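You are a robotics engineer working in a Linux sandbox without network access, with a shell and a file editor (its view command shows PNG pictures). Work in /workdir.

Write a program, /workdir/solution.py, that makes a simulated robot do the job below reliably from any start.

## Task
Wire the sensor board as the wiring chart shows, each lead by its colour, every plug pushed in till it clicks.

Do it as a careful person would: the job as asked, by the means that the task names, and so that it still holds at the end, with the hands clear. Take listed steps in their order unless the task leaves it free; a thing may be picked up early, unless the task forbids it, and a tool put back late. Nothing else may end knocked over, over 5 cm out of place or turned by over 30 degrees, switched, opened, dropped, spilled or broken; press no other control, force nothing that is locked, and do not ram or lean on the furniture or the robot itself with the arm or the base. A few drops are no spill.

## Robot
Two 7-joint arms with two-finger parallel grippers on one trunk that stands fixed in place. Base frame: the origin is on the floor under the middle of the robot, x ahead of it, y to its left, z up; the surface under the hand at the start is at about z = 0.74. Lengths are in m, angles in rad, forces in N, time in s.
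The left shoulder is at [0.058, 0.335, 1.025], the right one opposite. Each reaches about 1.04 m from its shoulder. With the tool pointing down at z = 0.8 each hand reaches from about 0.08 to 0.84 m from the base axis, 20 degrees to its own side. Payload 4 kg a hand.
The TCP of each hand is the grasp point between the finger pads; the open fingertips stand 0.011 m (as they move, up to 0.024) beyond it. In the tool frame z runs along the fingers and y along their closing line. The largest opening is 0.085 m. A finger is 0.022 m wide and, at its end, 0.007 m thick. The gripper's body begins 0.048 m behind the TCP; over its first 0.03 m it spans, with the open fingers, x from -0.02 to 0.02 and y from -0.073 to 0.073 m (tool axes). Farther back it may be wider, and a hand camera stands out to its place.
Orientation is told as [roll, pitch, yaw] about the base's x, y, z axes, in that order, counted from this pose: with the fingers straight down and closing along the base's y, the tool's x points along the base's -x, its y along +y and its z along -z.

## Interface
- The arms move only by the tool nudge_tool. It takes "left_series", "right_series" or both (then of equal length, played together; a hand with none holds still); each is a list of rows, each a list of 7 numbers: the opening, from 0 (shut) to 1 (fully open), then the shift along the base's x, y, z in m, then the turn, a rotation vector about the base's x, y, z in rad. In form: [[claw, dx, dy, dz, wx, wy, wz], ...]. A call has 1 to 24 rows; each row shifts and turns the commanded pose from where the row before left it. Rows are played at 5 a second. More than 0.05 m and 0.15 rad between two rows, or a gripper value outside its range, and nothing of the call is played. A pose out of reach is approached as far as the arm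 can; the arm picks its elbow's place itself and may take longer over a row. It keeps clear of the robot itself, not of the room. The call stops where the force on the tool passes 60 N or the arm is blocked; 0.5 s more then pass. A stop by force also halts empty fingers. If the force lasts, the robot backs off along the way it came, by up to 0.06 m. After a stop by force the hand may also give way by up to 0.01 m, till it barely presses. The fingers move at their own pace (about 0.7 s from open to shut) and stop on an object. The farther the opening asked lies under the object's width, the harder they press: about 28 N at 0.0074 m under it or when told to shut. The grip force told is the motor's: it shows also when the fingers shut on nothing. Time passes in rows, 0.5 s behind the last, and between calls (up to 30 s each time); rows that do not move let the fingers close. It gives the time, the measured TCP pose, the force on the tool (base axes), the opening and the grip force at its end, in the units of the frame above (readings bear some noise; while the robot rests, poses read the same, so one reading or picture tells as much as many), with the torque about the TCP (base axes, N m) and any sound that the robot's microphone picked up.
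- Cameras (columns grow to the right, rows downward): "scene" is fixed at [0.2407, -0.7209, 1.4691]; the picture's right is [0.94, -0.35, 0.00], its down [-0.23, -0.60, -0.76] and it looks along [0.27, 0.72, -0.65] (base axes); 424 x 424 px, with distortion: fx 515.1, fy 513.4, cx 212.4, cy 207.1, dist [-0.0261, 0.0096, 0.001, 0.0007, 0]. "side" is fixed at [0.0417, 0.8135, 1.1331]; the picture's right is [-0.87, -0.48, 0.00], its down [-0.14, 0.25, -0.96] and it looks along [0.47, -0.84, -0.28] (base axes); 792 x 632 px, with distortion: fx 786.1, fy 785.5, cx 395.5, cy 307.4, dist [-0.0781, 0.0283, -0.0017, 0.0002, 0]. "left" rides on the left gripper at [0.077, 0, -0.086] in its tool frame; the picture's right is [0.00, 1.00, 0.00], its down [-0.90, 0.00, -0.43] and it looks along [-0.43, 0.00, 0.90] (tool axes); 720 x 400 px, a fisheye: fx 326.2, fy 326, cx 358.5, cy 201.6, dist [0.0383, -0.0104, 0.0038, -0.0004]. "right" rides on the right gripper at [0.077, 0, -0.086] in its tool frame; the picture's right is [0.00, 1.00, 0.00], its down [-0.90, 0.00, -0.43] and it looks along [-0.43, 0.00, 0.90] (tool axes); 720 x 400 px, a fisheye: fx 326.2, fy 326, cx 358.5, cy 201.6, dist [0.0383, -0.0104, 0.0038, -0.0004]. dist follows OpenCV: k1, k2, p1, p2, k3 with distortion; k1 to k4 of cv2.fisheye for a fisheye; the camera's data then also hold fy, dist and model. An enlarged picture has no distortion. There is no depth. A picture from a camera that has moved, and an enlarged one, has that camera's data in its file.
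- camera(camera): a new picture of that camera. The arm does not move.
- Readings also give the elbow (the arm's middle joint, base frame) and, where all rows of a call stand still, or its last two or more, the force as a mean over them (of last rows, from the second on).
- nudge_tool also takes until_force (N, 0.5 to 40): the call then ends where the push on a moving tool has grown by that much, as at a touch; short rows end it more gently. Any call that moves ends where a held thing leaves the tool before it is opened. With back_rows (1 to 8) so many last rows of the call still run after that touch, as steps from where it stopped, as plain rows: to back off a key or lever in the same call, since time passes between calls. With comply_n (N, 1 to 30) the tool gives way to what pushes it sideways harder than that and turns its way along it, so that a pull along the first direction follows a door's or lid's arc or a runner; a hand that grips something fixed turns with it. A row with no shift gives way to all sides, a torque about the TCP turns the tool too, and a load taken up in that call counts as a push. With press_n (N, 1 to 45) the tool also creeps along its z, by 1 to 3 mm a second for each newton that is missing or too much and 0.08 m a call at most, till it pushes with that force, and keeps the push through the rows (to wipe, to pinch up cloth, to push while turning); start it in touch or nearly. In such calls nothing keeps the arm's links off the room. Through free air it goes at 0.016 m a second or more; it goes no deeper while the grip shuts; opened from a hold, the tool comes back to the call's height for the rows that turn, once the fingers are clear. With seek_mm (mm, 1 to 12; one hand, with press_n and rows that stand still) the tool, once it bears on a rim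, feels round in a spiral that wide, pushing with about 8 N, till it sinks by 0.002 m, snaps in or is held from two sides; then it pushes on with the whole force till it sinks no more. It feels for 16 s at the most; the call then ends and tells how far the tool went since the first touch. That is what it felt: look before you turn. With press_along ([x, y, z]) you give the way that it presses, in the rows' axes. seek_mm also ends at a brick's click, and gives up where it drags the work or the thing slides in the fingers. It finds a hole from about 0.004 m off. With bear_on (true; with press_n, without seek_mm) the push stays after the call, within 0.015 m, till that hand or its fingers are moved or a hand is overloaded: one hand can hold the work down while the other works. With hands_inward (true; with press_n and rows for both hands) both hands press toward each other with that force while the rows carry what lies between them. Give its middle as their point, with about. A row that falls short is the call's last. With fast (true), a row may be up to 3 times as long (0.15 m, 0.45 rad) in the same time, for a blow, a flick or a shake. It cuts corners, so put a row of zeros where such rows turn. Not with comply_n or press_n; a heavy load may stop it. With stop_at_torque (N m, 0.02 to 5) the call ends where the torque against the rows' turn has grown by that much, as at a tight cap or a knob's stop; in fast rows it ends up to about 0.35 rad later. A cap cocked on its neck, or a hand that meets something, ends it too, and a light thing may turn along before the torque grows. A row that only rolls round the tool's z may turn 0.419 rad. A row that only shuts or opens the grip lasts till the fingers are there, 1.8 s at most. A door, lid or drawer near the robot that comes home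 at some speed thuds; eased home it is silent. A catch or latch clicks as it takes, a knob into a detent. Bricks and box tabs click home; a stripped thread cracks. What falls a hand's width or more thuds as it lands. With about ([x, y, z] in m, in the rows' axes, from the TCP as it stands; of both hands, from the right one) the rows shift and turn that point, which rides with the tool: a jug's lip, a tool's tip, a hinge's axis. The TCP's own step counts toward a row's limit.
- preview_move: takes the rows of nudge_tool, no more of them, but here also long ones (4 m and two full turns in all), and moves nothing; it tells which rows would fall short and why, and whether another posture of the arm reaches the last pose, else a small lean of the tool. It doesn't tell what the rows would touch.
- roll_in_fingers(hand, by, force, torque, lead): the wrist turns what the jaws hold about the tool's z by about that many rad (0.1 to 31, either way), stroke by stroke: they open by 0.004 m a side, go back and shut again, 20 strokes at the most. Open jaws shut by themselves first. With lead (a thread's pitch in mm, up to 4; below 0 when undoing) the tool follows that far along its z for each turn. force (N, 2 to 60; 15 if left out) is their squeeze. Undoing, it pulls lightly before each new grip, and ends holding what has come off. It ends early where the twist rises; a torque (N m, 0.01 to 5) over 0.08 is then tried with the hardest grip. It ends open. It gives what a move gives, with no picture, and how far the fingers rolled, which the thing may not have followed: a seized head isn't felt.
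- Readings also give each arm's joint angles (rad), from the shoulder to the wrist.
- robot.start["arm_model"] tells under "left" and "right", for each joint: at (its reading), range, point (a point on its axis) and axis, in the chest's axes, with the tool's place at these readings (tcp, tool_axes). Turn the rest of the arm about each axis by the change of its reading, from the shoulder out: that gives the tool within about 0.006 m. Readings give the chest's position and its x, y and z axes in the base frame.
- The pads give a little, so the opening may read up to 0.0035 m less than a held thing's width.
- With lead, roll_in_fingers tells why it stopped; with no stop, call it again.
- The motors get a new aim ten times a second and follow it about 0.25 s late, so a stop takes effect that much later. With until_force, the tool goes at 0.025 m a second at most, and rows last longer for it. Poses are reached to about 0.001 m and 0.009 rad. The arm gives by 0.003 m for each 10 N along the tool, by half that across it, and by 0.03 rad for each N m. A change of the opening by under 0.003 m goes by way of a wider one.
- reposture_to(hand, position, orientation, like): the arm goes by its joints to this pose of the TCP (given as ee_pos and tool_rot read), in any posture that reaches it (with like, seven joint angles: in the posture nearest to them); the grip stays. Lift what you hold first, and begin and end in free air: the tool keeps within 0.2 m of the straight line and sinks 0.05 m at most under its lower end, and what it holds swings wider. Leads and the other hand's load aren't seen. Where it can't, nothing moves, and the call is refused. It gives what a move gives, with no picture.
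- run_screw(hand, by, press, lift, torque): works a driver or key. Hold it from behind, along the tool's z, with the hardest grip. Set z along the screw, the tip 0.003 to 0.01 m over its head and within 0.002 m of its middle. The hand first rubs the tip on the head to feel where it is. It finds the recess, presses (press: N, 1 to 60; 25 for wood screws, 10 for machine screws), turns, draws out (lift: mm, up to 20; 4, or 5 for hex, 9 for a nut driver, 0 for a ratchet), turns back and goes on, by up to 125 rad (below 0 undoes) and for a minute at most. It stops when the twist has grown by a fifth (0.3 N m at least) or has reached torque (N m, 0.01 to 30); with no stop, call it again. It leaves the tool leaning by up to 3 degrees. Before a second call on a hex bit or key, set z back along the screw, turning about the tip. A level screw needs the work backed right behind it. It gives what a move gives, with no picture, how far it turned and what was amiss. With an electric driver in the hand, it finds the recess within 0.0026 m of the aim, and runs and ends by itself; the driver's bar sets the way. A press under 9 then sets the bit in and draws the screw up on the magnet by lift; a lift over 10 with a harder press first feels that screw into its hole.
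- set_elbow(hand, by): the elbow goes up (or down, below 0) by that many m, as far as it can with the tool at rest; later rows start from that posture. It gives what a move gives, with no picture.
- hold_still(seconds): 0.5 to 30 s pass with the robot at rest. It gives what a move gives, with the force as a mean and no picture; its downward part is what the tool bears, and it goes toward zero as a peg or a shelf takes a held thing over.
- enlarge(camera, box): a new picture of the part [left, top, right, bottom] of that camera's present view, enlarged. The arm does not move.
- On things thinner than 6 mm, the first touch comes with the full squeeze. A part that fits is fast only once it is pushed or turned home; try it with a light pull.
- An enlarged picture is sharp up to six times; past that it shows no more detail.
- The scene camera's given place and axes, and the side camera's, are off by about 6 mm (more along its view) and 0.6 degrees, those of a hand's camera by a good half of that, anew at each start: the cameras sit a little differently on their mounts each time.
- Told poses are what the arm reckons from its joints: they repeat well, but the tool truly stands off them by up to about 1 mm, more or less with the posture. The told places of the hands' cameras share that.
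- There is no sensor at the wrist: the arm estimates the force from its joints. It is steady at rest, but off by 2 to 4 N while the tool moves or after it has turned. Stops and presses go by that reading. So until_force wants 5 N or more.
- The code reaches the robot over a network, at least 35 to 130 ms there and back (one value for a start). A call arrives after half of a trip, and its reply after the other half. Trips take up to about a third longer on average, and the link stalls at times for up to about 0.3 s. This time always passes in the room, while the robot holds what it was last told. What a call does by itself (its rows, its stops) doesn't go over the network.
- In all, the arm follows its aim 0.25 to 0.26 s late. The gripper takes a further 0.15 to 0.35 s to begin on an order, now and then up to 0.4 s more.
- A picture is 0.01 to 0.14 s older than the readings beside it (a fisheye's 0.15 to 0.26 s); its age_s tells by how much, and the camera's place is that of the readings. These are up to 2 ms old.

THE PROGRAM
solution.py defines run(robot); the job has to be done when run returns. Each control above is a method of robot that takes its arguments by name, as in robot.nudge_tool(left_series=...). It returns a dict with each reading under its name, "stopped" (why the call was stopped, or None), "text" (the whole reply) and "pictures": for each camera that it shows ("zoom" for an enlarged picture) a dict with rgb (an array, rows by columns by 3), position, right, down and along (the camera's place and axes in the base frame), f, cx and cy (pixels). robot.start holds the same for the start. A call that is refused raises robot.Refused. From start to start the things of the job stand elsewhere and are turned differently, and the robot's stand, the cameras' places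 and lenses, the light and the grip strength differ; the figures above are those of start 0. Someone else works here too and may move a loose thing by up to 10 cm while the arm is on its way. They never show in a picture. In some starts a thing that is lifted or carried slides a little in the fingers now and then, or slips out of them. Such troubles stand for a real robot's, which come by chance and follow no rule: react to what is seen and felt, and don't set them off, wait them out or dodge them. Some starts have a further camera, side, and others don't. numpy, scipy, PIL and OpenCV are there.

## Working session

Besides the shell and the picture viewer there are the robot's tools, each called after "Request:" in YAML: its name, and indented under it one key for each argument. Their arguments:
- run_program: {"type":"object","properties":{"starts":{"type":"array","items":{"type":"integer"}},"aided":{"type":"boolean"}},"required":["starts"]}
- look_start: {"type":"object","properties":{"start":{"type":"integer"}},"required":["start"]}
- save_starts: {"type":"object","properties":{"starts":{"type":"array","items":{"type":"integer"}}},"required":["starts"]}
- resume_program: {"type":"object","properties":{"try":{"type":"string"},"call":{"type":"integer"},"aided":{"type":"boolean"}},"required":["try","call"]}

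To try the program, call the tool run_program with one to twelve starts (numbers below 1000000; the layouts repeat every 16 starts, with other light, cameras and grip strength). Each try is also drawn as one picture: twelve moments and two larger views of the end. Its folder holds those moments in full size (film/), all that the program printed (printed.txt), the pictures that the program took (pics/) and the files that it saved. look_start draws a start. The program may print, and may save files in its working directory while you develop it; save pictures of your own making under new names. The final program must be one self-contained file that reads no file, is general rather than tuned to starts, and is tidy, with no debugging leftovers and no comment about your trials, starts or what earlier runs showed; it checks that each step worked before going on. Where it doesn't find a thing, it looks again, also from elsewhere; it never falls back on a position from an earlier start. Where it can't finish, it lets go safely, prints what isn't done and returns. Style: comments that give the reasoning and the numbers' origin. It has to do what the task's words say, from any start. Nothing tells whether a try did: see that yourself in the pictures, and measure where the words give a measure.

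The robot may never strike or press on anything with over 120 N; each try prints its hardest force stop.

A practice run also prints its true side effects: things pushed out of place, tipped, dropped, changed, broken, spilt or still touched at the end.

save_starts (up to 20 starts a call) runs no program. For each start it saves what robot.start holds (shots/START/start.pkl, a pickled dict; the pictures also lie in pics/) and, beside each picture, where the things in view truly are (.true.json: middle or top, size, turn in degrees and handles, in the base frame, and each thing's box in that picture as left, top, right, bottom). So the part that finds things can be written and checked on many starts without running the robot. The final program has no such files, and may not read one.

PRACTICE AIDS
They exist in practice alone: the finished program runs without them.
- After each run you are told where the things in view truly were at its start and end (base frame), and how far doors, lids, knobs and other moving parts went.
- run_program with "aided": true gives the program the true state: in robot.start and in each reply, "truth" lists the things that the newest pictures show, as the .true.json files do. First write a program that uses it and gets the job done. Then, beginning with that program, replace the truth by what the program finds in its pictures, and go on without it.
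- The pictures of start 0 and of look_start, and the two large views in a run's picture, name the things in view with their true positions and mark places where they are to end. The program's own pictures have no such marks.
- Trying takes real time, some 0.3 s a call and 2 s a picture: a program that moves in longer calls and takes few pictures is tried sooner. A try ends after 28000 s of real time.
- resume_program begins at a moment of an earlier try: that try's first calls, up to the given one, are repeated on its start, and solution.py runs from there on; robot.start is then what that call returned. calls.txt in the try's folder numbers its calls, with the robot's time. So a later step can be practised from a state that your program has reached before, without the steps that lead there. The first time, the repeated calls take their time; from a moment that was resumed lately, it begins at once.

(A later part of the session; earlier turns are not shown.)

```bash
cd /workdir && cat src/a_head.py src/b_view.py src/c_board.py
```

```text
"""Wire the sensor board as its chart shows.

The program calibrates both hand cameras on the robot's own finger pads, finds
the sockets, and reads the chart and the device labels. Then it plugs in one
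lead after the other: a plug is gripped from above, measured in the fingers,
set before its socket and pushed in until it clicks. By its first plug a lead
is hoisted clear of the others and laid down on top of them. A plug that cannot
be gripped where it lies is shifted first, or its lead is laid anew. At the end
every plug is looked at and pushed home once more.

Lengths are in m, angles in rad, forces in N; all places are in the base frame
unless a comment says else.
"""
import re
from collections import Counter, namedtuple
from functools import cached_property, partial
from itertools import chain, islice

import cv2
import numpy as np
from scipy import ndimage
from scipy.optimize import least_squares, linear_sum_assignment, minimize
from scipy.sparse.csgraph import dijkstra
from scipy.spatial.transform import Rotation

HANDS = ("left", "right")
SIDE = {"left": 1.0, "right": -1.0}
UP = np.array([0.0, 0.0, 1.0])

# The robot, from its description.
TABLE_Z = 0.74
MAX_OPENING = 0.085
TOOL_DOWN = np.diag([-1.0, 1.0, -1.0])
CAMERA_IN_TOOL = np.array([0.077, 0.0, -0.086])
FINGER_HALF_WIDTH = 0.011
FINGER_THICKNESS = 0.007

# The parts, measured in enlarged pictures. A plug, counted from its tip: black
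# nose to 11 mm, steel collar to 22 mm, then the coloured body and its boot.
PLUG_RADIUS = 0.0075
NOSE_RADIUS = 0.004
CABLE_RADIUS = 0.0022
PLUG_PROFILE = ((0.022, 0.0072), (0.043, 0.0072), (0.046, 0.0042), (0.055, 0.0032))
PLUG_LENGTH = PLUG_PROFILE[-1][0]
BODY_AT = 0.033
LYING_Z = TABLE_Z + PLUG_RADIUS
CABLE_Z = TABLE_Z + CABLE_RADIUS
# The shortest and the longest cable, boot to boot. It holds its plug out for about 70 mm.
CABLE_LENGTH, LONGEST_CABLE = 0.54, 0.61
STIFF_LENGTH = PLUG_LENGTH + 0.07
# All sockets lie in one upright plane, 50 mm over the table.
SOCKET_Z = TABLE_Z + 0.05
SEATED_DEPTH = 0.011
PORT_PITCH = 0.034
PORT_COUNT = 6
# The rail carries devices from 0.15 to 0.42 m on both sides of the block.
DEVICES_AT = 0.29
# The table's front edge lies this far before the sockets.
TABLE_DEPTH = 0.35
# The chart stands roughly this far behind the block and this high.
CHART_BEHIND = 0.2
CHART_Z = TABLE_Z + 0.16

# A hue in degrees, and how far from it a pixel's hue may be.
Colour = namedtuple("Colour", "hue spread")
Lead = namedtuple("Lead", "name colour sockets")
Plug = namedtuple("Plug", "tip axis score")
# A place to take hold of a lead. axis and slack lead along it to the plug's tip,
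# gap is how high over the table the fingertips stay, and risk is 0 if nothing
# is in their way, else 1 or more.
Handle = namedtuple("Handle", "point axis radius slack gap risk", defaults=(0.0,))

BLOCK_YELLOW = Colour(47.0, 12.0)


class Setback(Exception):
    """A step did not work; the job can go on after a new look."""


class GiveUp(Exception):
    """The job cannot go on."""


# A fit that breaks down on an odd picture is a setback like any other.
SETBACKS = (Setback, ValueError, IndexError, cv2.error)


def unit(v):
    v = np.asarray(v, float)
    return v / np.linalg.norm(v, axis=-1, keepdims=True)


def heading(yaw, pitch=0.0):
    return np.array([np.cos(yaw) * np.cos(pitch), np.sin(yaw) * np.cos(pitch), np.sin(pitch)])


def yaw_of(v):
    return float(np.arctan2(v[1], v[0]))


def excess(value):
    return np.maximum(value, 0.0)


def wrap(angle):
    return (angle + np.pi) % (2 * np.pi) - np.pi


def frame(axis):
    """Rows: the axis, the level direction to its left, and the one above it."""
    left = unit(np.cross(UP, axis))
    return np.array([axis, left, np.cross(axis, left)])


def grid(*ranges):
    return np.stack(np.meshgrid(*ranges, indexing="ij"), -1).reshape(-1, len(ranges))


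def disc(diameter):
    return cv2.getStructuringElement(cv2.MORPH_ELLIPSE, (diameter | 1, diameter | 1))


def blobs(mask, least_area):
    """The (column, row) pixels of each connected patch, the largest first."""
    count, labels, stats, _ = cv2.connectedComponentsWithStats(mask.astype(np.uint8))
    large = [i for i in range(1, count) if stats[i, cv2.CC_STAT_AREA] >= least_area]
    large.sort(key=lambda i: -stats[i, cv2.CC_STAT_AREA])
    return [np.argwhere(labels == i)[:, ::-1].astype(float) for i in large]


# ---------------------------------------------------------------- pictures

class View:
    """A hand camera's picture, white-balanced so that the table reads about 1."""

    def __init__(self, picture, grey, shift=(0.0, 0.0, 0.0)):
        self.picture = picture
        self.origin = np.asarray(picture["position"], float) + shift
        self.axes = np.array([picture[k] for k in ("right", "down", "along")], float)
        self.focal = np.array([picture["f"], picture.get("fy", picture["f"])])
        self.centre = np.array([picture["cx"], picture["cy"]])
        self.fisheye = picture.get("model") == "fisheye"
        rgb = cv2.GaussianBlur(picture["rgb"].astype(np.float32), (0, 0), 0.6)
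        self.rgb = rgb = rgb / np.asarray(grey, np.float32)
        self.light = rgb.mean(2)
        self.value = rgb.max(2)
        self.hue = cv2.cvtColor(rgb, cv2.COLOR_RGB2HSV)[..., 0]
        # The added 0.1 keeps the grain of dark pixels from passing for colour.
        self.saturation = (self.value - rgb.min(2)) / (self.value + 0.1)
        self.masks = {}

    def _stretch(self, angle):
        return 1 + sum(k * angle ** (2 * i + 2) for i, k in enumerate(self.picture["dist"]))

    def project(self, points):
        c = (np.asarray(points) - self.origin) @ self.axes.T
        if self.fisheye:
            r = np.maximum(np.hypot(c[..., 0], c[..., 1]), 1e-9)
            angle = np.arctan2(r, c[..., 2])
            scale = angle * self._stretch(np.minimum(angle, 1.5)) / r
        else:
            scale = 1 / np.maximum(c[..., 2], 1e-4)
        return c[..., :2] * scale[..., None] * self.focal + self.centre

    def rays(self, pixels):
        q = (np.asarray(pixels, float) - self.centre) / self.focal
        depth = np.ones(q.shape[:-1])
        if self.fisheye:
            r = np.maximum(np.linalg.norm(q, axis=-1), 1e-9)
            angle = r
            for _ in range(6):
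                angle = r / self._stretch(angle)
            q, depth = q * (np.sin(angle) / r)[..., None], np.cos(angle)
        return unit(np.concatenate([q, depth[..., None]], -1)) @ self.axes

    def on_plane(self, pixels, point, normal):
        rays = self.rays(pixels)
        return self.origin + rays * ((point - self.origin) @ normal / (rays @ normal))[..., None]

    def shows(self, points):
        pixels = self.project(points)
        return np.all((pixels >= 0) & (pixels <= np.array(self.light.shape[::-1]) - 1), -1)

    def sample(self, image, points, outside=0.0):
        return sample_pixels(image, self.project(points), outside)

    def colours(self, points):
        return np.stack([self.sample(self.rgb[..., channel], points) for channel in range(3)], -1)

    def tint(self, colour):
        """Saturation where the hue is this colour's."""
        return self.saturation * np.clip((colour.spread - hues_apart(self.hue, colour.hue)) / 4 + 0.5, 0, 1)

    def mask(self, colour):
        """0 to 1: greys stay under a saturation of 0.15, the leads reach 0.45 or more."""
        if colour not in self.masks:
            self.masks[colour] = np.clip((self.tint(colour) - 0.15) / 0.2, 0, 1)
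        return self.masks[colour]


def hues_apart(one, other):
    return np.abs((one - other + 180) % 360 - 180)


def colour_among(hue, others):
    """A colour reaches half way to the next hue on either side, and 25 degrees at most."""
    above, below = (min([25.0] + [side * (each - hue) % 360 / 2 for each in others]) for side in (1, -1))
    return Colour(float(hue + (above - below) / 2), float(above + below) / 2)


def sample_pixels(image, pixels, outside=0.0):
    return ndimage.map_coordinates(image, [pixels[..., 1], pixels[..., 0]], order=1, cval=outside)


def sheet(corner, across, down, width, height, step):
    """Points of a flat sheet, as rows by columns by 3, for a rectified picture."""
    columns = np.arange(0, width, step)[None, :, None] * across
    rows = np.arange(0, height, step)[:, None, None] * down
    return corner + columns + rows


def square(middle, half):
    """A level sheet round a point, at 1 mm a pixel."""
    return sheet(middle - [half, half, 0], [1, 0, 0], [0, 1, 0], 2 * half, 2 * half, 0.001)


def table_grey(picture):
    """The table fills the upper middle of the picture when the hand points down."""
    rgb = picture["rgb"]
    height, width = rgb.shape[:2]
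    pixels = rgb[height // 20:height // 2, width // 6:-width // 6].reshape(-1, 3).astype(float)
    plain = (pixels.min(1) > 0.7 * pixels.max(1)) & (pixels.max(1) > 50)
    return np.median(pixels[plain] if plain.any() else pixels, 0)


def pad_edges(opening):
    """Edges of the open pads in the tool frame: points, their direction and the
    way to the brighter side. A pad is 22 by 37.5 mm and ends 11 mm beyond the
    TCP; its light back plate lies 1.5 to 6.9 mm behind the gripping face."""
    y = opening / 2
    edges = (((0.011, y + 0.0015, -0.0243), (0.011, y + 0.0015, 0.007), (0, 1, 0), 12),
             ((0.011, y + 0.0069, -0.0243), (0.011, y + 0.0069, -0.004), (0, -1, 0), 10),
             ((0.011, y + 0.0025, -0.0263), (0.011, y + 0.0059, -0.0263), (0, 0, 1), 5),
             ((-0.0105, y, -0.02), (-0.0105, y, 0.006), (-1, 0, 0), 10),
             ((-0.007, y, 0.011), (0.007, y, 0.011), (0, 0, 1), 8))
    one = np.array([(p, unit(np.subtract(b, a)), bright)
                    for a, b, bright, count in edges for p in np.linspace(a, b, count)])
    return np.concatenate([one, one * [1, -1, 1]]).transpose(1, 0, 2)


def camera_offset(view, tcp, rot, opening):
    """How far the camera truly sits from its told place (tool frame), and the
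    fit's quality, 0 to 1. The told place is off by several mm, which is more
    than a socket forgives; the pads in the picture show by how much."""
    points, along, bright = pad_edges(opening)
    base, ahead, aside = (view.project(tcp + p @ rot.T)
                          for p in (points, points + 1e-4 * along, points + 1e-4 * bright))
    normal = unit((ahead - base)[:, ::-1] * [-1, 1])
    normal *= np.sign(np.sum(normal * (aside - base), 1))[:, None]
    sharp = np.log(view.light + 0.06)

    def contrast(offset_mm, image):
        pixels = view.project(tcp + (points - offset_mm[..., None, :] / 1000) @ rot.T)
        step = sample_pixels(image, pixels + normal) - sample_pixels(image, pixels - normal)
        return np.tanh(step / 0.4).mean(-1)

    # The search spans four times the stated error; blurring widens its basin.
    coarse = grid(np.arange(-10, 11.0), np.arange(-10, 11.0), np.arange(-16, 17.0))
    blurred = cv2.GaussianBlur(sharp, (0, 0), 1.7)
    best = coarse[np.argmax(contrast(coarse, blurred))]
    simplex = best + np.vstack([np.zeros(3), 0.6 * np.eye(3)])
    fit = minimize(lambda mm: -contrast(mm, sharp), best, method="Nelder-Mead",
                   options={"initial_simplex": simplex, "xatol": 0.02, "fatol": 1e-4})
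    return fit.x / 1000, -fit.fun


# ---------------------------------------------------------------- the board

class Board:
    """The plane of the sockets: its middle on the block, and the way in."""

    def __init__(self, middle, yaw):
        self.middle = np.array([middle[0], middle[1], SOCKET_Z])
        self.yaw = yaw
        self.inward, self.left, _ = frame(heading(yaw))

    def point(self, front, left, z):
        return self.middle - front * self.inward + left * self.left + (z - SOCKET_Z) * UP

    def front(self, points):
        return (self.middle - points) @ self.inward

    def leftward(self, points):
        return (points - self.middle) @ self.left

    @classmethod
    def through(cls, sockets, middle):
        slope, at = np.polyfit(sockets[:, 1], sockets[:, 0], 1)
        return cls([at + slope * middle[1], middle[1]], float(np.arctan(-slope)))


def find_block(view):
    """Rough middle of the junction block, the one large yellow thing (210 mm
    long), or None. Rectified at 70 mm over the table, the mean of its height."""
    step = 0.003
    points = sheet(np.array([0.3, -0.6, TABLE_Z + 0.07]), [1, 0, 0], [0, 1, 0], 0.7, 1.2, step)
    yellow = (view.sample(view.mask(BLOCK_YELLOW), points) > 0.5).astype(np.uint8)
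    yellow = cv2.morphologyEx(cv2.morphologyEx(yellow, cv2.MORPH_CLOSE, disc(3)), cv2.MORPH_OPEN, disc(9))
    patches = blobs(yellow, 0.004 / step ** 2)
    if not patches:
        return None
    column, row = patches[0].mean(0).round().astype(int)
    return points[row, column]


def roundness(image, step):
    """For each pixel, the share of the variation within 10.5 mm that depends on
    the radius alone. A socket is a hole in a printed ring, so it scores near 1
    on a face of any colour, also black on black."""
    reach = int(0.0105 / step)
    radius = np.hypot(*np.mgrid[-reach:reach + 1, -reach:reach + 1])
    width = max(1.0, 0.0008 / step)
    inside = (radius <= reach).astype(np.float32)
    total, count = cv2.filter2D(image, -1, inside), inside.sum()
    spread = cv2.filter2D(image * image, -1, inside) - total ** 2 / count
    explained = -total ** 2 / count
    for low in np.arange(0, reach, width):
        ring = inside * ((radius >= low) & (radius < low + width))
        explained += cv2.filter2D(image, -1, ring) ** 2 / ring.sum()
    # The floor, a contrast of 6 %, keeps grain on a plain face from scoring.
    return explained / (spread + count * 0.06 ** 2)


def find_sockets(view, board, around, half_width, half_height):
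    """Sockets in a window of the board's plane, as (point, score), best first."""
    step, rim = 0.0005, 0.011
    corner = around + (half_width + rim) * board.left + (half_height + rim) * UP
    points = sheet(corner, -board.left, -UP, 2 * (half_width + rim), 2 * (half_height + rim), step)
    face = np.log(view.sample(view.value, points, 1.0) + 0.1).astype(np.float32)
    score = roundness(face, step)
    # The hole is darker than what lies round it.
    score[cv2.blur(face, (9, 9)) > cv2.blur(face, (37, 37))] = 0
    peaks = (score == ndimage.maximum_filter(score, 31)) & (score > 0.76)
    edge = int(rim / step)
    found = []
    for row, column in np.argwhere(peaks[edge:-edge, edge:-edge]) + edge:
        lines = (score[row, column - 1:column + 2], score[row - 1:row + 2, column])
        right, down = ((a - c) / (2 * (a - 2 * b + c) - 1e-9) for a, b, c in lines)
        found.append((points[row, column] - step * (right * board.left + down * UP), score[row, column]))
    return sorted(found, key=lambda f: -f[1])


def sockets_in_view(view, board, left, half_width, half_height):
    """Sockets seen from above; their known height gives their depth."""
    found = find_sockets(view, board, board.point(0, left, SOCKET_Z), half_width, half_height)
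    return [view.on_plane(view.project(point), SOCKET_Z * UP, UP) for point, _ in found]


def pick_ports(points):
    """Six of the points that stand in a row at the ports' pitch, left to right."""
    points = np.array(points).reshape(-1, 3)
    for first in points:
        for last in points[points[:, 1] < first[1]]:
            if abs(np.linalg.norm(last - first) / (PORT_COUNT - 1) - PORT_PITCH) < 0.0015:
                apart = np.linalg.norm(np.linspace(first, last, PORT_COUNT)[:, None] - points, axis=2)
                if apart.min(1).max() < 0.003:
                    return points[apart.argmin(1)]
    return None


# ---------------------------------------------------------------- reading

def runs_of(flags):
    edges = np.flatnonzero(np.diff(np.r_[0, flags.astype(int), 0]))
    return list(zip(edges[::2], edges[1::2]))


def ink_of(view, points):
    """Black print on white paper in a rectified patch, 0 to 1. A lead that
    hangs before the print is coloured, and so is left out."""
    value = view.sample(view.value, points, 1.0)
    ink = np.clip((0.85 - value / np.percentile(value, 85)) / 0.35, 0, 1)
    ink *= view.sample(view.saturation, points) < 0.3
    # What is dark at the patch's ends lies beyond the paper's edge.
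    _, labels = cv2.connectedComponents((ink > 0.25).astype(np.uint8))
    return ink * ~np.isin(labels, np.r_[0, labels[:, 0], labels[:, -1]])


def word_picture(ink):
    """The lines of print set in a row, in a fixed size, ready for correlation.
    Chart and labels use one typeface, so names are compared without spelling them."""
    lines = [ink[a:b] for a, b in runs_of((ink > 0.4).sum(1) >= 0.03 * ink.shape[1])]
    tallest = max((len(line) for line in lines), default=0)
    parts = []
    for line in (line for line in lines if len(line) > max(0.6 * tallest, 5)):
        columns = np.flatnonzero((line > 0.4).sum(0) >= 2)
        if len(columns) > 5:
            line = line[:, columns[0]:columns[-1] + 1].astype(np.float32)
            # A space between words is about 0.45 of the letters' height.
            parts += [cv2.resize(line, (max(1, round(line.shape[1] * 20 / len(line))), 20)), np.zeros((20, 9))]
    if not parts:
        return None
    word = cv2.resize(np.hstack(parts[:-1]), (160, 20), interpolation=cv2.INTER_AREA)
    word = cv2.GaussianBlur(word, (0, 0), 2.0, sigmaY=1.2)
    return unit((word - word.mean()).ravel())


def read_label(view, board, socket):
    """A device's label is 66 mm wide and spans 13 to 38 mm over its socket."""
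    corner = socket + 0.032 * board.left + 0.0372 * UP
    return word_picture(ink_of(view, sheet(corner, -board.left, -UP, 0.064, 0.023, 0.00025)))


def chart_marks(saturation, step):
    """In a roughly upright picture of the chart: the middles of its six discs,
    top first, and its coloured bars as (left end, right end); or None."""
    discs, bars = [], []
    for patch in blobs(saturation > 0.28, 0.0002 / step ** 2):
        middle, sides, _ = cv2.minAreaRect(patch.astype(np.float32))
        short, long = np.sort(sides) * step
        # Discs measure about 30 mm and bars 200 by 7 mm, give or take a third.
        if 0.018 < short and long < min(1.4 * short, 0.05):
            discs.append(np.array(middle))
        elif 0.12 < long < 0.3 and short < 0.016 and len(patch) * step ** 2 > 0.6 * short * long:
            along = np.linalg.svd(patch - middle, full_matrices=False)[2][0]
            bars.append(middle + np.outer([-1, 1], along * np.sign(along[0])) * long / step / 2)
    # The discs stand in one column; anything else that is round stands off it.
    discs = [d for d in discs if sum(abs(d[0] - e[0]) < 0.04 / step for e in discs) >= PORT_COUNT]
    return (np.array(sorted(discs, key=lambda d: d[1])), bars) if len(discs) == PORT_COUNT else None


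def read_chart(view, board):
    """The chart's rows as (port index, hue, name picture), or None. A row is a
    yellow disc with the port's number, counted from the top, a bar in the
    lead's colour and the device's name; a port that stays free has no bar."""
    # The chart leans back by about 30 degrees behind the block. This plane is
    # only a guess that sets the print upright; the bars give the exact frame.
    step = 0.0007
    down = -(np.cos(0.52) * UP + np.sin(0.52) * board.inward)
    corner = board.point(-CHART_BEHIND, 0.5, CHART_Z) - 0.26 * down
    marks = chart_marks(view.sample(view.saturation, sheet(corner, -board.left, down, 1.0, 0.52, step)), step)
    if marks is None:
        return None
    discs, ends = marks[0], {}
    for bar in marks[1]:
        apart = np.linalg.norm(discs - bar[0], axis=1)
        if apart.min() < 0.8 * np.linalg.norm(discs[1] - discs[0]):
            ends[int(apart.argmin())] = bar
    if len(ends) < 2:
        return None
    frame_of_chart = cv2.findHomography(np.array([[(0, i), (1, i)] for i in ends], float).reshape(-1, 2),
                                        np.array(list(ends.values())).reshape(-1, 2))[0]

    def cell(across, rows):
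        """Points at these places: across in bar lengths, down in rows."""
        pixels = cv2.perspectiveTransform(np.dstack(np.meshgrid(across, rows)), frame_of_chart)
        return corner + step * (pixels[..., :1] * -board.left + pixels[..., 1:] * down)

    rows = []
    for port in range(PORT_COUNT):
        bar = cell(np.linspace(0.1, 0.9, 80), [float(port)])
        if port in ends:
            turn = view.sample(np.exp(1j * np.radians(view.hue)), bar).mean()
            # The name fills the last column, which is nearly as wide as a bar is long.
            print_area = cell(np.linspace(1.02, 1.85, 360), port + np.linspace(-0.55, 0.2, 70))
            name = word_picture(ink_of(view, print_area)) if view.shows(print_area).all() else None
            rows.append((port, np.degrees(np.angle(turn)) % 360, name))
        elif np.mean(view.sample(view.saturation, bar) > 0.28) > 0.1:
            return None
    return None if any(name is None for _, _, name in rows) else rows


def match_names(names, labels):
    """For each name the index of its label."""
    if len(labels) < len(names):
        raise Setback("not all devices on the chart were found on the rail")
    likeness = np.array(names) @ np.array(labels).T
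    rows, columns = linear_sum_assignment(-likeness)
    # Equal words correlate by 0.7 or more, different ones by under 0.3. One
    # label may be partly covered, if it is the only one that is left over.
    if np.sum(likeness[rows, columns] < 0.55) > (len(labels) == len(names)):
        raise Setback("the devices' labels do not clearly match the chart")
    return list(columns)
```

```bash
cd /workdir && cat src/d_plug.py src/f_arms.py
```

```text
# ---------------------------------------------------------------- plugs

def plug_template():
    """Patches of a lying plug as (distance from the tip, sideways) and their
    weights: body, boot, then collar and flanks, which lack the colour."""
    patches = ((np.linspace(0.026, 0.041, 6), (-0.005, -0.002, 0.002, 0.005), 0.6),
               (np.linspace(0.046, 0.062, 6), (-0.001, 0.001), 0.25),
               (np.linspace(0.012, 0.018, 3), (-0.004, 0, 0.004), -0.3),
               (np.linspace(0.026, 0.041, 4), (-0.0115, 0.0115), -0.25),
               (np.linspace(0.051, 0.058, 3), (-0.0075, 0.0075), -0.15))
    points = [grid(along, across) for along, across, _ in patches]
    return np.vstack(points), np.concatenate([np.full(len(p), w / len(p)) for p, (_, _, w) in zip(points, patches)])


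def find_plugs(view, colour, area, z=LYING_Z):
    """Loose plugs of one colour on the rectified area (1 mm a pixel), best first.
    The body is three times as thick as the cable; the dark nose gives the sense."""
    area = area + (z - area[0, 0, 2]) * UP
    mask, tint = view.mask(colour), view.tint(colour)
    thick = cv2.filter2D(view.sample(mask, area), -1, disc(13) / disc(13).sum())
    peaks = np.argwhere((thick == ndimage.maximum_filter(thick, 13)) & (thick > 0.55))
    peaks = sorted(peaks, key=lambda p: -thick[tuple(p)])
    template, weights = plug_template()
    nose = grid(np.linspace(0.002, 0.008, 4), (-0.002, 0, 0.002))
    dark = np.clip((0.7 - view.value) / 0.25, 0, 1) * (1 - mask)
    poses = grid(np.radians(np.arange(0, 360, 6)), np.arange(0.024, 0.043, 0.002), np.arange(-0.003, 0.0031, 0.0015))
    axis = np.c_[np.cos(poses[:, 0]), np.sin(poses[:, 0]), np.zeros(len(poses))]
    left = np.cross(UP, axis)
    found, tried = [], []
    for peak in peaks:
        middle = area[tuple(peak)]
        if len(tried) == 12 or any(np.linalg.norm(middle - t) < 0.008 for t in tried):
            continue
        tried.append(middle)
        tips = middle + poses[:, 1:2] * axis + poses[:, 2:] * left

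        def seen(image, patch):
            return view.sample(image, tips[:, None] - patch[:, :1] * axis[:, None] + patch[:, 1:] * left[:, None])

        score = seen(mask, template) @ weights + 0.3 * seen(dark, nose).mean(1)
        best = score.argmax()
        # Blur lets a cable that ends behind something pass for a plug. Measured at
        # half its colour's strength it is under 11 mm wide, a plug 14 mm or more.
        corner = tips[best] - 0.026 * axis[best] + 0.012 * left[best]
        body = view.sample(tint, sheet(corner, -left[best], -axis[best], 0.024, 0.016, 0.001))
        thin = excess(13 - np.median(np.sum(body > body.max() / 2, 1)))
        found.append(Plug(tips[best], axis[best], score[best] / 1.15 - 0.06 * thin))
    plugs = []
    for plug in sorted(found, key=lambda p: -p.score):
        if plug.score > 0.58 and all(np.linalg.norm(body_of(plug) - body_of(p)) > 0.012 for p in plugs):
            plugs.append(plug)
    return plugs


def body_of(plug):
    return plug.tip - BODY_AT * plug.axis


def outline(view, tip, axis):
    """The coloured part's outline as this camera sees it: points in the plug's
    frame, and their outward normals in the picture."""
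    turn = np.linspace(0, 2 * np.pi, 48, endpoint=False)
    stations = PLUG_PROFILE + ((PLUG_LENGTH, CABLE_RADIUS + 0.0003), (0.07, CABLE_RADIUS + 0.0003))
    rings = [np.c_[np.full(48, -s), r * np.cos(turn), r * np.sin(turn)] for s, r in stations]
    pieces = []
    for ring_pair in list(zip(rings[:3], rings[1:4])) + [rings[4:]]:
        local = np.vstack(ring_pair)
        pixels = view.project(tip + local @ frame(axis)).astype(np.float32)
        hull = cv2.convexHull(pixels, returnPoints=False).ravel()
        pieces.append((local[hull], pixels[hull]))
    points, normals = [], []
    for index, (local, pixels) in enumerate(pieces[:3]):
        others = [p for i, (_, p) in enumerate(pieces) if i != index]
        for a in range(len(local)):
            edge = pixels[a] - pixels[a - 1]
            normal = np.array([edge[1], -edge[0]]) / max(np.linalg.norm(edge), 1e-6)
            normal *= np.sign(normal @ (pixels[a] - pixels.mean(0)))
            count = max(1, round(np.linalg.norm(local[a] - local[a - 1]) / 0.001))
            for share in (np.arange(count) + 0.5) / count:
                beyond = tuple(map(float, pixels[a - 1] + share * edge + 0.3 * normal))
                if all(cv2.pointPolygonTest(other, beyond, False) < 0 for other in others):
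                    points.append(local[a - 1] + share * (local[a] - local[a - 1]))
                    normals.append(normal)
    return np.array(points), np.array(normals)


def fit_plug(view, colour, guess, slack, start=None, search=0.004, half_width=1.0):
    """The pose whose outline meets the colour's edges in an enlarged picture
    taken from behind. slack is the guess's doubt: along, sideways, up, yaw and
    pitch; the search begins that many (start) off it. Edges more than half_width
    beside the axis are left out. The score is the share of the outline that
    found its edge."""
    tint = cv2.GaussianBlur(view.tint(colour), (0, 0), 1.0)
    axes, middle = frame(guess.axis), body_of(guess)
    per_metre = view.focal[0] / np.linalg.norm(middle - view.origin)
    # A sixth unknown is how far the colour bleeds over its edge: 0.06 mm or so.
    slack = np.r_[slack, 0.00007]

    def pose(x):
        axis = heading(x[3], x[4]) @ axes
        return middle + x[:3] @ axes + BODY_AT * axis, axis

    def seen(x, local):
        tip, axis = pose(x)
        return view.project(tip + local @ frame(axis))

    x, score = np.zeros(6) if start is None else np.r_[start, 0.0], 0.0
    for reach in (search, 0.6 * search, 0.0015, 0.001, 0.0007):
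        local, normals = outline(view, *pose(x))
        keep = np.abs(local[:, 1]) < half_width
        local, normals = local[keep], normals[keep]
        pixels = seen(x, local)
        steps = np.linspace(-1, 1, 41) * reach * per_metre
        line = pixels[:, None] + steps[:, None] * normals[:, None]
        gap = max(1.5, 0.2 * reach * per_metre) * normals[:, None]
        drop = sample_pixels(tint, line - gap) - sample_pixels(tint, line + gap)
        # Near the strongest drop the response is flat, so take its middle.
        near = np.abs(steps - steps[drop.argmax(1)][:, None]) <= np.linalg.norm(gap[0])
        weight = np.clip(drop - 0.6 * drop.max(1, keepdims=True), 1e-9, None) * near
        edge = (weight @ steps) / weight.sum(1)
        sure = np.clip(drop.max(1) / 0.2 - 0.25, 0, 1)

        def misses(x):
            return (np.sum((seen(x, local) - pixels) * normals, 1) - edge) / per_metre + 0.00006 + x[5]

        # Neighbouring points err together, so each counts as if 0.5 mm in doubt.
        x = x + slack * least_squares(lambda d: np.r_[sure * misses(x + slack * d) / 0.0005, x / slack + d],
                                      np.zeros(6), loss="soft_l1", f_scale=0.6, max_nfev=20).x
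        score = np.mean((sure > 0.5) & (np.abs(misses(x)) < 0.0005))
    return Plug(*pose(x), score)


def fit_lying_plug(view, colour, guess):
    """The plug that lies within 35 mm of the guess, or None."""
    near = [p for p in find_plugs(view, colour, square(body_of(guess), 0.04)) if p.axis @ guess.axis > 0.8]
    if not near:
        return None
    rough = min(near, key=lambda p: np.linalg.norm(body_of(p) - body_of(guess)))
    plug = fit_plug(view, colour, rough, (0.005, 0.004, 0.002, 0.2, 0.06))
    if plug.score < 0.55:
        return None
    # Height and pitch are in doubt by 0.8 mm and 0.025 rad; a plug within three
    # times that of lying flat does lie flat, as does one that would dip into the table.
    if body_of(plug)[2] - LYING_Z < 0.0025 and plug.axis[2] < 0.075:
        axis = heading(yaw_of(plug.axis))
        body = view.on_plane(view.project(body_of(plug)), LYING_Z * UP, UP)
        return Plug(body + BODY_AT * axis, axis, plug.score)
    return plug


def fit_held_plug(view, colour, guess):
    """As fit_plug, for a plug between the pads. They fix it sideways, but it may
    have slid along itself or tipped, so the best overlap is searched first. The
    pads mirror the colour, so the edges next to them are left out."""
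    inside = grid(np.linspace(0.024, 0.042, 7), (-0.005, 0, 0.005), (0.005,))
    inside = np.vstack([inside, grid(np.linspace(0.047, 0.054, 4), (-0.002, 0.002), (0.0,))])
    outside = np.vstack([grid((0.013, 0.016, 0.019), (-0.003, 0, 0.003), (0.007,)),
                         grid((0.053, 0.056, 0.059), (-0.0056, 0.0056), (0.0,))])
    mask, axes = view.mask(colour), frame(guess.axis)

    def overlap(slide, pitch):
        axis = heading(0.0, pitch) @ axes
        tip = body_of(guess) + slide * guess.axis + BODY_AT * axis
        filled, spilled = (view.sample(mask, tip + (p * [-1, 1, 1]) @ frame(axis)).mean() for p in (inside, outside))
        return filled - 0.7 * spilled - 0.1 * abs(pitch) - 2 * abs(slide)

    slide, pitch = max(grid(np.arange(-0.02, 0.0201, 0.001), np.arange(-0.6, 0.61, 0.1)), key=lambda x: overlap(*x))
    return fit_plug(view, colour, guess, (0.003, 0.0005, 0.001, 0.02, 0.06), [slide, 0, 0, 0, pitch], 0.0025, 0.0058)


def shows_plugged(view, board, lead, socket):
    """The socket's ring is hidden, and the lead's colour stands where body and boot
    should be, though other cables may pass before them."""
    points = socket - np.linspace(0.012, 0.036, 13)[:, None] * board.inward
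    coloured = view.sample(view.mask(lead.colour), points).mean() > 0.3
    return not find_sockets(view, board, socket, 0.005, 0.005) and coloured

# ---------------------------------------------------------------- arms

# With the wrist as it starts, its last joint is at its limit when the hand
# faces the board. The flipped wrist (joints 5 and 7 half a turn on, joint 6
# mirrored, elbow outward) leaves nearly half a turn free each way. The flip is
# made with the hand tilted almost into line with the forearm, where it is short.
FLIP_PLACE = np.array([0.47, 0.33, 1.05])
FLIP_TILT = 0.8
FLIPPED = [-1.7, 0.42, -2.07, 2.31, -1.83, -0.57, -1.27]
PARK_PLACE = np.array([0.32, 0.56, 1.1])
SHOULDER = np.array([0.058, 0.335, 1.025])
WRIST_BEHIND_TCP = 0.31


def mirrored(point, hand):
    return point * [1, SIDE[hand], 1]


def tool_rot(yaw, tilt=0.0, roll=0.0):
    """The hand faces yaw, with its camera behind; tilt swings the fingers forward."""
    return Rotation.from_euler("ZXY", [yaw, roll, -tilt]).as_matrix() @ TOOL_DOWN


def tool_angles(hand, rot):
    """Yaw, tilt and roll. Yaw is counted so that no turn passes the wrist's
    stop, which lies where the hand faces its own elbow."""
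    yaw, roll, pitch = Rotation.from_matrix(rot @ TOOL_DOWN).as_euler("ZXY")
    forearm = -0.7 * SIDE[hand]
    return np.array([forearm + wrap(yaw - forearm), -pitch, roll])


def strain_at(hand, wrist, yaw):
    """0 for an easy pose, 1 to 2 near the arm's limits, more beyond them. From
    shoulder to wrist the two links allow 0.24 to 0.735 m; the hand can face up
    to 2.9 rad away from its arm's bearing."""
    arm = wrist - mirrored(SHOULDER, hand)
    length = np.linalg.norm(arm, axis=-1)
    twist = np.abs(wrap(yaw - np.arctan2(arm[..., 1], arm[..., 0])))
    return (12 * excess(length - 0.64) + 300 * excess(length - 0.72)
            + 12 * excess(0.33 - length) + 1.5 * excess(twist - 2.3))


def strain(hand, pose):
    tcp, rot = pose
    return strain_at(hand, tcp - WRIST_BEHIND_TCP * rot[:, 2], tool_angles(hand, rot)[0])


def other(hand):
    return HANDS[1 - HANDS.index(hand)]


def raised(pose, by):
    return pose[0] + by * UP, pose[1]


def camera_pose(place, rot):
    return place - rot @ CAMERA_IN_TOOL, rot


class Arms:
    """Moves by poses, (TCP, rotation), and pictures with corrected cameras."""

    def __init__(self, robot):
        self.robot = robot
        self.state = robot.start
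        self.opening = {hand: MAX_OPENING for hand in HANDS}
        self.grey, self.offset = {}, {}
        self.sounds = Counter()

    def pose(self, hand):
        rot = Rotation.from_euler("xyz", self.state[hand + "_tool_rot"]).as_matrix() @ TOOL_DOWN
        return np.array(self.state[hand + "_ee_pos"]), rot

    def width(self, hand):
        return self.state[hand + "_opening"]

    def heard(self, *sounds):
        """How often these sounds came since they were last asked for."""
        return sum(self.sounds.pop(sound, 0) for sound in sounds)

    def _note(self, reply):
        self.sounds.update(re.findall("[a-z]+", str(reply.get("heard", ""))))
        return reply

    def angles(self, hand):
        """As tool_angles, but the last joint tells on which side of its stop the
        hand is. It reads 0 where the hand faces along the forearm, about 1.2 rad inward."""
        angles = tool_angles(hand, self.pose(hand)[1])
        about = -SIDE[hand] * (self.state[hand + "_joint angles"][6] + 1.2)
        return np.r_[about + wrap(angles[0] - about), angles[1:]]

    def _rows(self, hand, poses, step, turn):
        rows, (tcp, rot), end = [], self.pose(hand), self.angles(hand)
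        for goal, goal_rot in poses:
            start, end = end, tool_angles(hand, goal_rot)
            # The elbow can make room for a small turn, which so never goes the long way round.
            if abs(wrap(end[0] - start[0])) < 0.8:
                end[0] = start[0] + wrap(end[0] - start[0])
            count = int(max(np.linalg.norm(goal - tcp) / step, np.abs(end - start).sum() / turn)) + 1
            shift = (goal - tcp) / count
            for angles in np.linspace(start, end, count + 1)[1:]:
                after = tool_rot(*angles)
                rows.append([self.opening[hand] / MAX_OPENING, *map(float, shift),
                             *map(float, Rotation.from_matrix(after @ rot.T).as_rotvec())])
                rot = after
            tcp = goal
        return rows

    def play(self, hand, rows, **options):
        self.state = self._note(self.robot.nudge_tool(**{hand + "_series": rows}, **options))
        if "left the tool" in str(self.state["stopped"]):
            raise Setback(f"a lead slipped out of the {hand} hand")

    def move(self, hand, *poses, opening=None, step=0.045, turn=0.145, settle=False, within=0.006):
        """Through the poses in straight lines. A picture is up to 0.26 s older than
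        its readings and the arm lags as much, so settle waits two rows more."""
        if opening is not None:
            self.opening[hand] = opening
        goal, goal_rot = poses[-1]
        # Rows count from the commanded pose, which lies off the true one after a
        # touch; a second go makes up for that.
        for way in (poses, poses[-1:]):
            rows = self._rows(hand, way, step, turn) + [self._still(hand)] * (2 if settle else 0)
            for first in range(0, len(rows), 24):
                self.play(hand, rows[first:first + 24])
                if self.state["stopped"]:
                    raise Setback(f"the {hand} hand was {self.state['stopped']}")
            tcp, rot = self.pose(hand)
            if np.linalg.norm(tcp - goal) < within and Rotation.from_matrix(rot @ goal_rot.T).magnitude() < 10 * within:
                return
        raise Setback(f"the {hand} hand fell short of its goal")

    def _still(self, hand):
        return [self.opening[hand] / MAX_OPENING] + [0.0] * 6

    def feel(self, hand, shift, force, step=0.004):
        """A slow straight move that ends when the push has grown by that force."""
        tcp, rot = self.pose(hand)
        self.play(hand, self._rows(hand, [(tcp + shift, rot)], step, 1.0), until_force=force)
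        return bool(self.state["stopped"])

    def tow(self, hand, poses, force):
        """Slowly through the poses; False if it ends early because the pull has grown by that force."""
        rows = self._rows(hand, poses, 0.03, 0.1)
        for first in range(0, len(rows), 24):
            self.play(hand, rows[first:first + 24], until_force=force)
            if self.state["stopped"]:
                return False
        return True

    def grip(self, hand, opening):
        self.opening[hand] = opening
        self.play(hand, [self._still(hand)] * 2)

    def can_reach(self, hand, *poses):
        try:
            reply = self._note(self.robot.preview_move(**{hand + "_series": self._rows(hand, poses, 1.0, 1.5)}))
        except self.robot.Refused:
            return False
        return "would fall short" not in reply["text"]

    def flip(self, hand):
        """Into the flipped posture, unless shoulder and wrist are still in it. The
        arm leaves it when a high, near pose takes its elbow over the shoulder."""
        for further in (0.0, 0.1, -0.1):
            joints = self.state[hand + "_joint angles"]
            if joints[1] > 0 > joints[5]:
                return
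            place, tilt = mirrored(FLIP_PLACE, hand), FLIP_TILT + further
            # Joints at their ends may keep the hand a few cm off that place.
            self.move(hand, (place, tool_rot(0.0, tilt)), within=0.1)
            try:
                self.state = self._note(self.robot.reposture_to(hand=hand, position=place.tolist(),
                                                                orientation=[0.0, -tilt, 0.0], like=FLIPPED))
            except self.robot.Refused as refusal:
                print(f"The {hand} wrist did not flip: {refusal}.")

    def park(self, hand):
        park = mirrored(PARK_PLACE, hand)
        if np.linalg.norm(self.pose(hand)[0] - park) > 0.02:
            self.flip(hand)
            self.move(hand, (park, tool_rot(0.0)), opening=MAX_OPENING)

    def call_up(self, hand):
        """This hand is to work next, so the other gets out of its way."""
        self.park(other(hand))
        self.flip(hand)

    def calibrate(self, hand, picture):
        self.grey[hand] = table_grey(picture)
        self.offset[hand], quality = camera_offset(View(picture, self.grey[hand]), *self.pose(hand), self.width(hand))
        # Pads that are found score 0.7 or more, on any background.
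        return quality > 0.62

    def view(self, hand, picture):
        return View(picture, self.grey[hand], self.pose(hand)[1] @ self.offset[hand])

    def look(self, hand):
        return self.view(hand, self._note(self.robot.camera(camera=hand))["pictures"][hand])

    def zoom(self, hand, point, size):
        """An enlarged picture, size pixels of the fisheye's wide, round a point."""
        tcp, rot = self.pose(hand)
        first = self.robot.start["pictures"][hand]
        first_rot = Rotation.from_euler("xyz", self.robot.start[hand + "_tool_rot"]).as_matrix() @ TOOL_DOWN
        # Carry the point back to where the camera stood for its first picture.
        local = (point - tcp) @ rot - self.offset[hand]
        pixel = View(first, self.grey[hand]).project(self.robot.start[hand + "_ee_pos"] + first_rot @ local)
        left, top = np.clip(pixel - size / 2, 0, np.array(first["rgb"].shape[1::-1]) - size).astype(int).tolist()
        reply = self._note(self.robot.enlarge(camera=hand, box=[left, top, left + size, top + size]))
        return self.view(hand, reply["pictures"]["zoom"])
```

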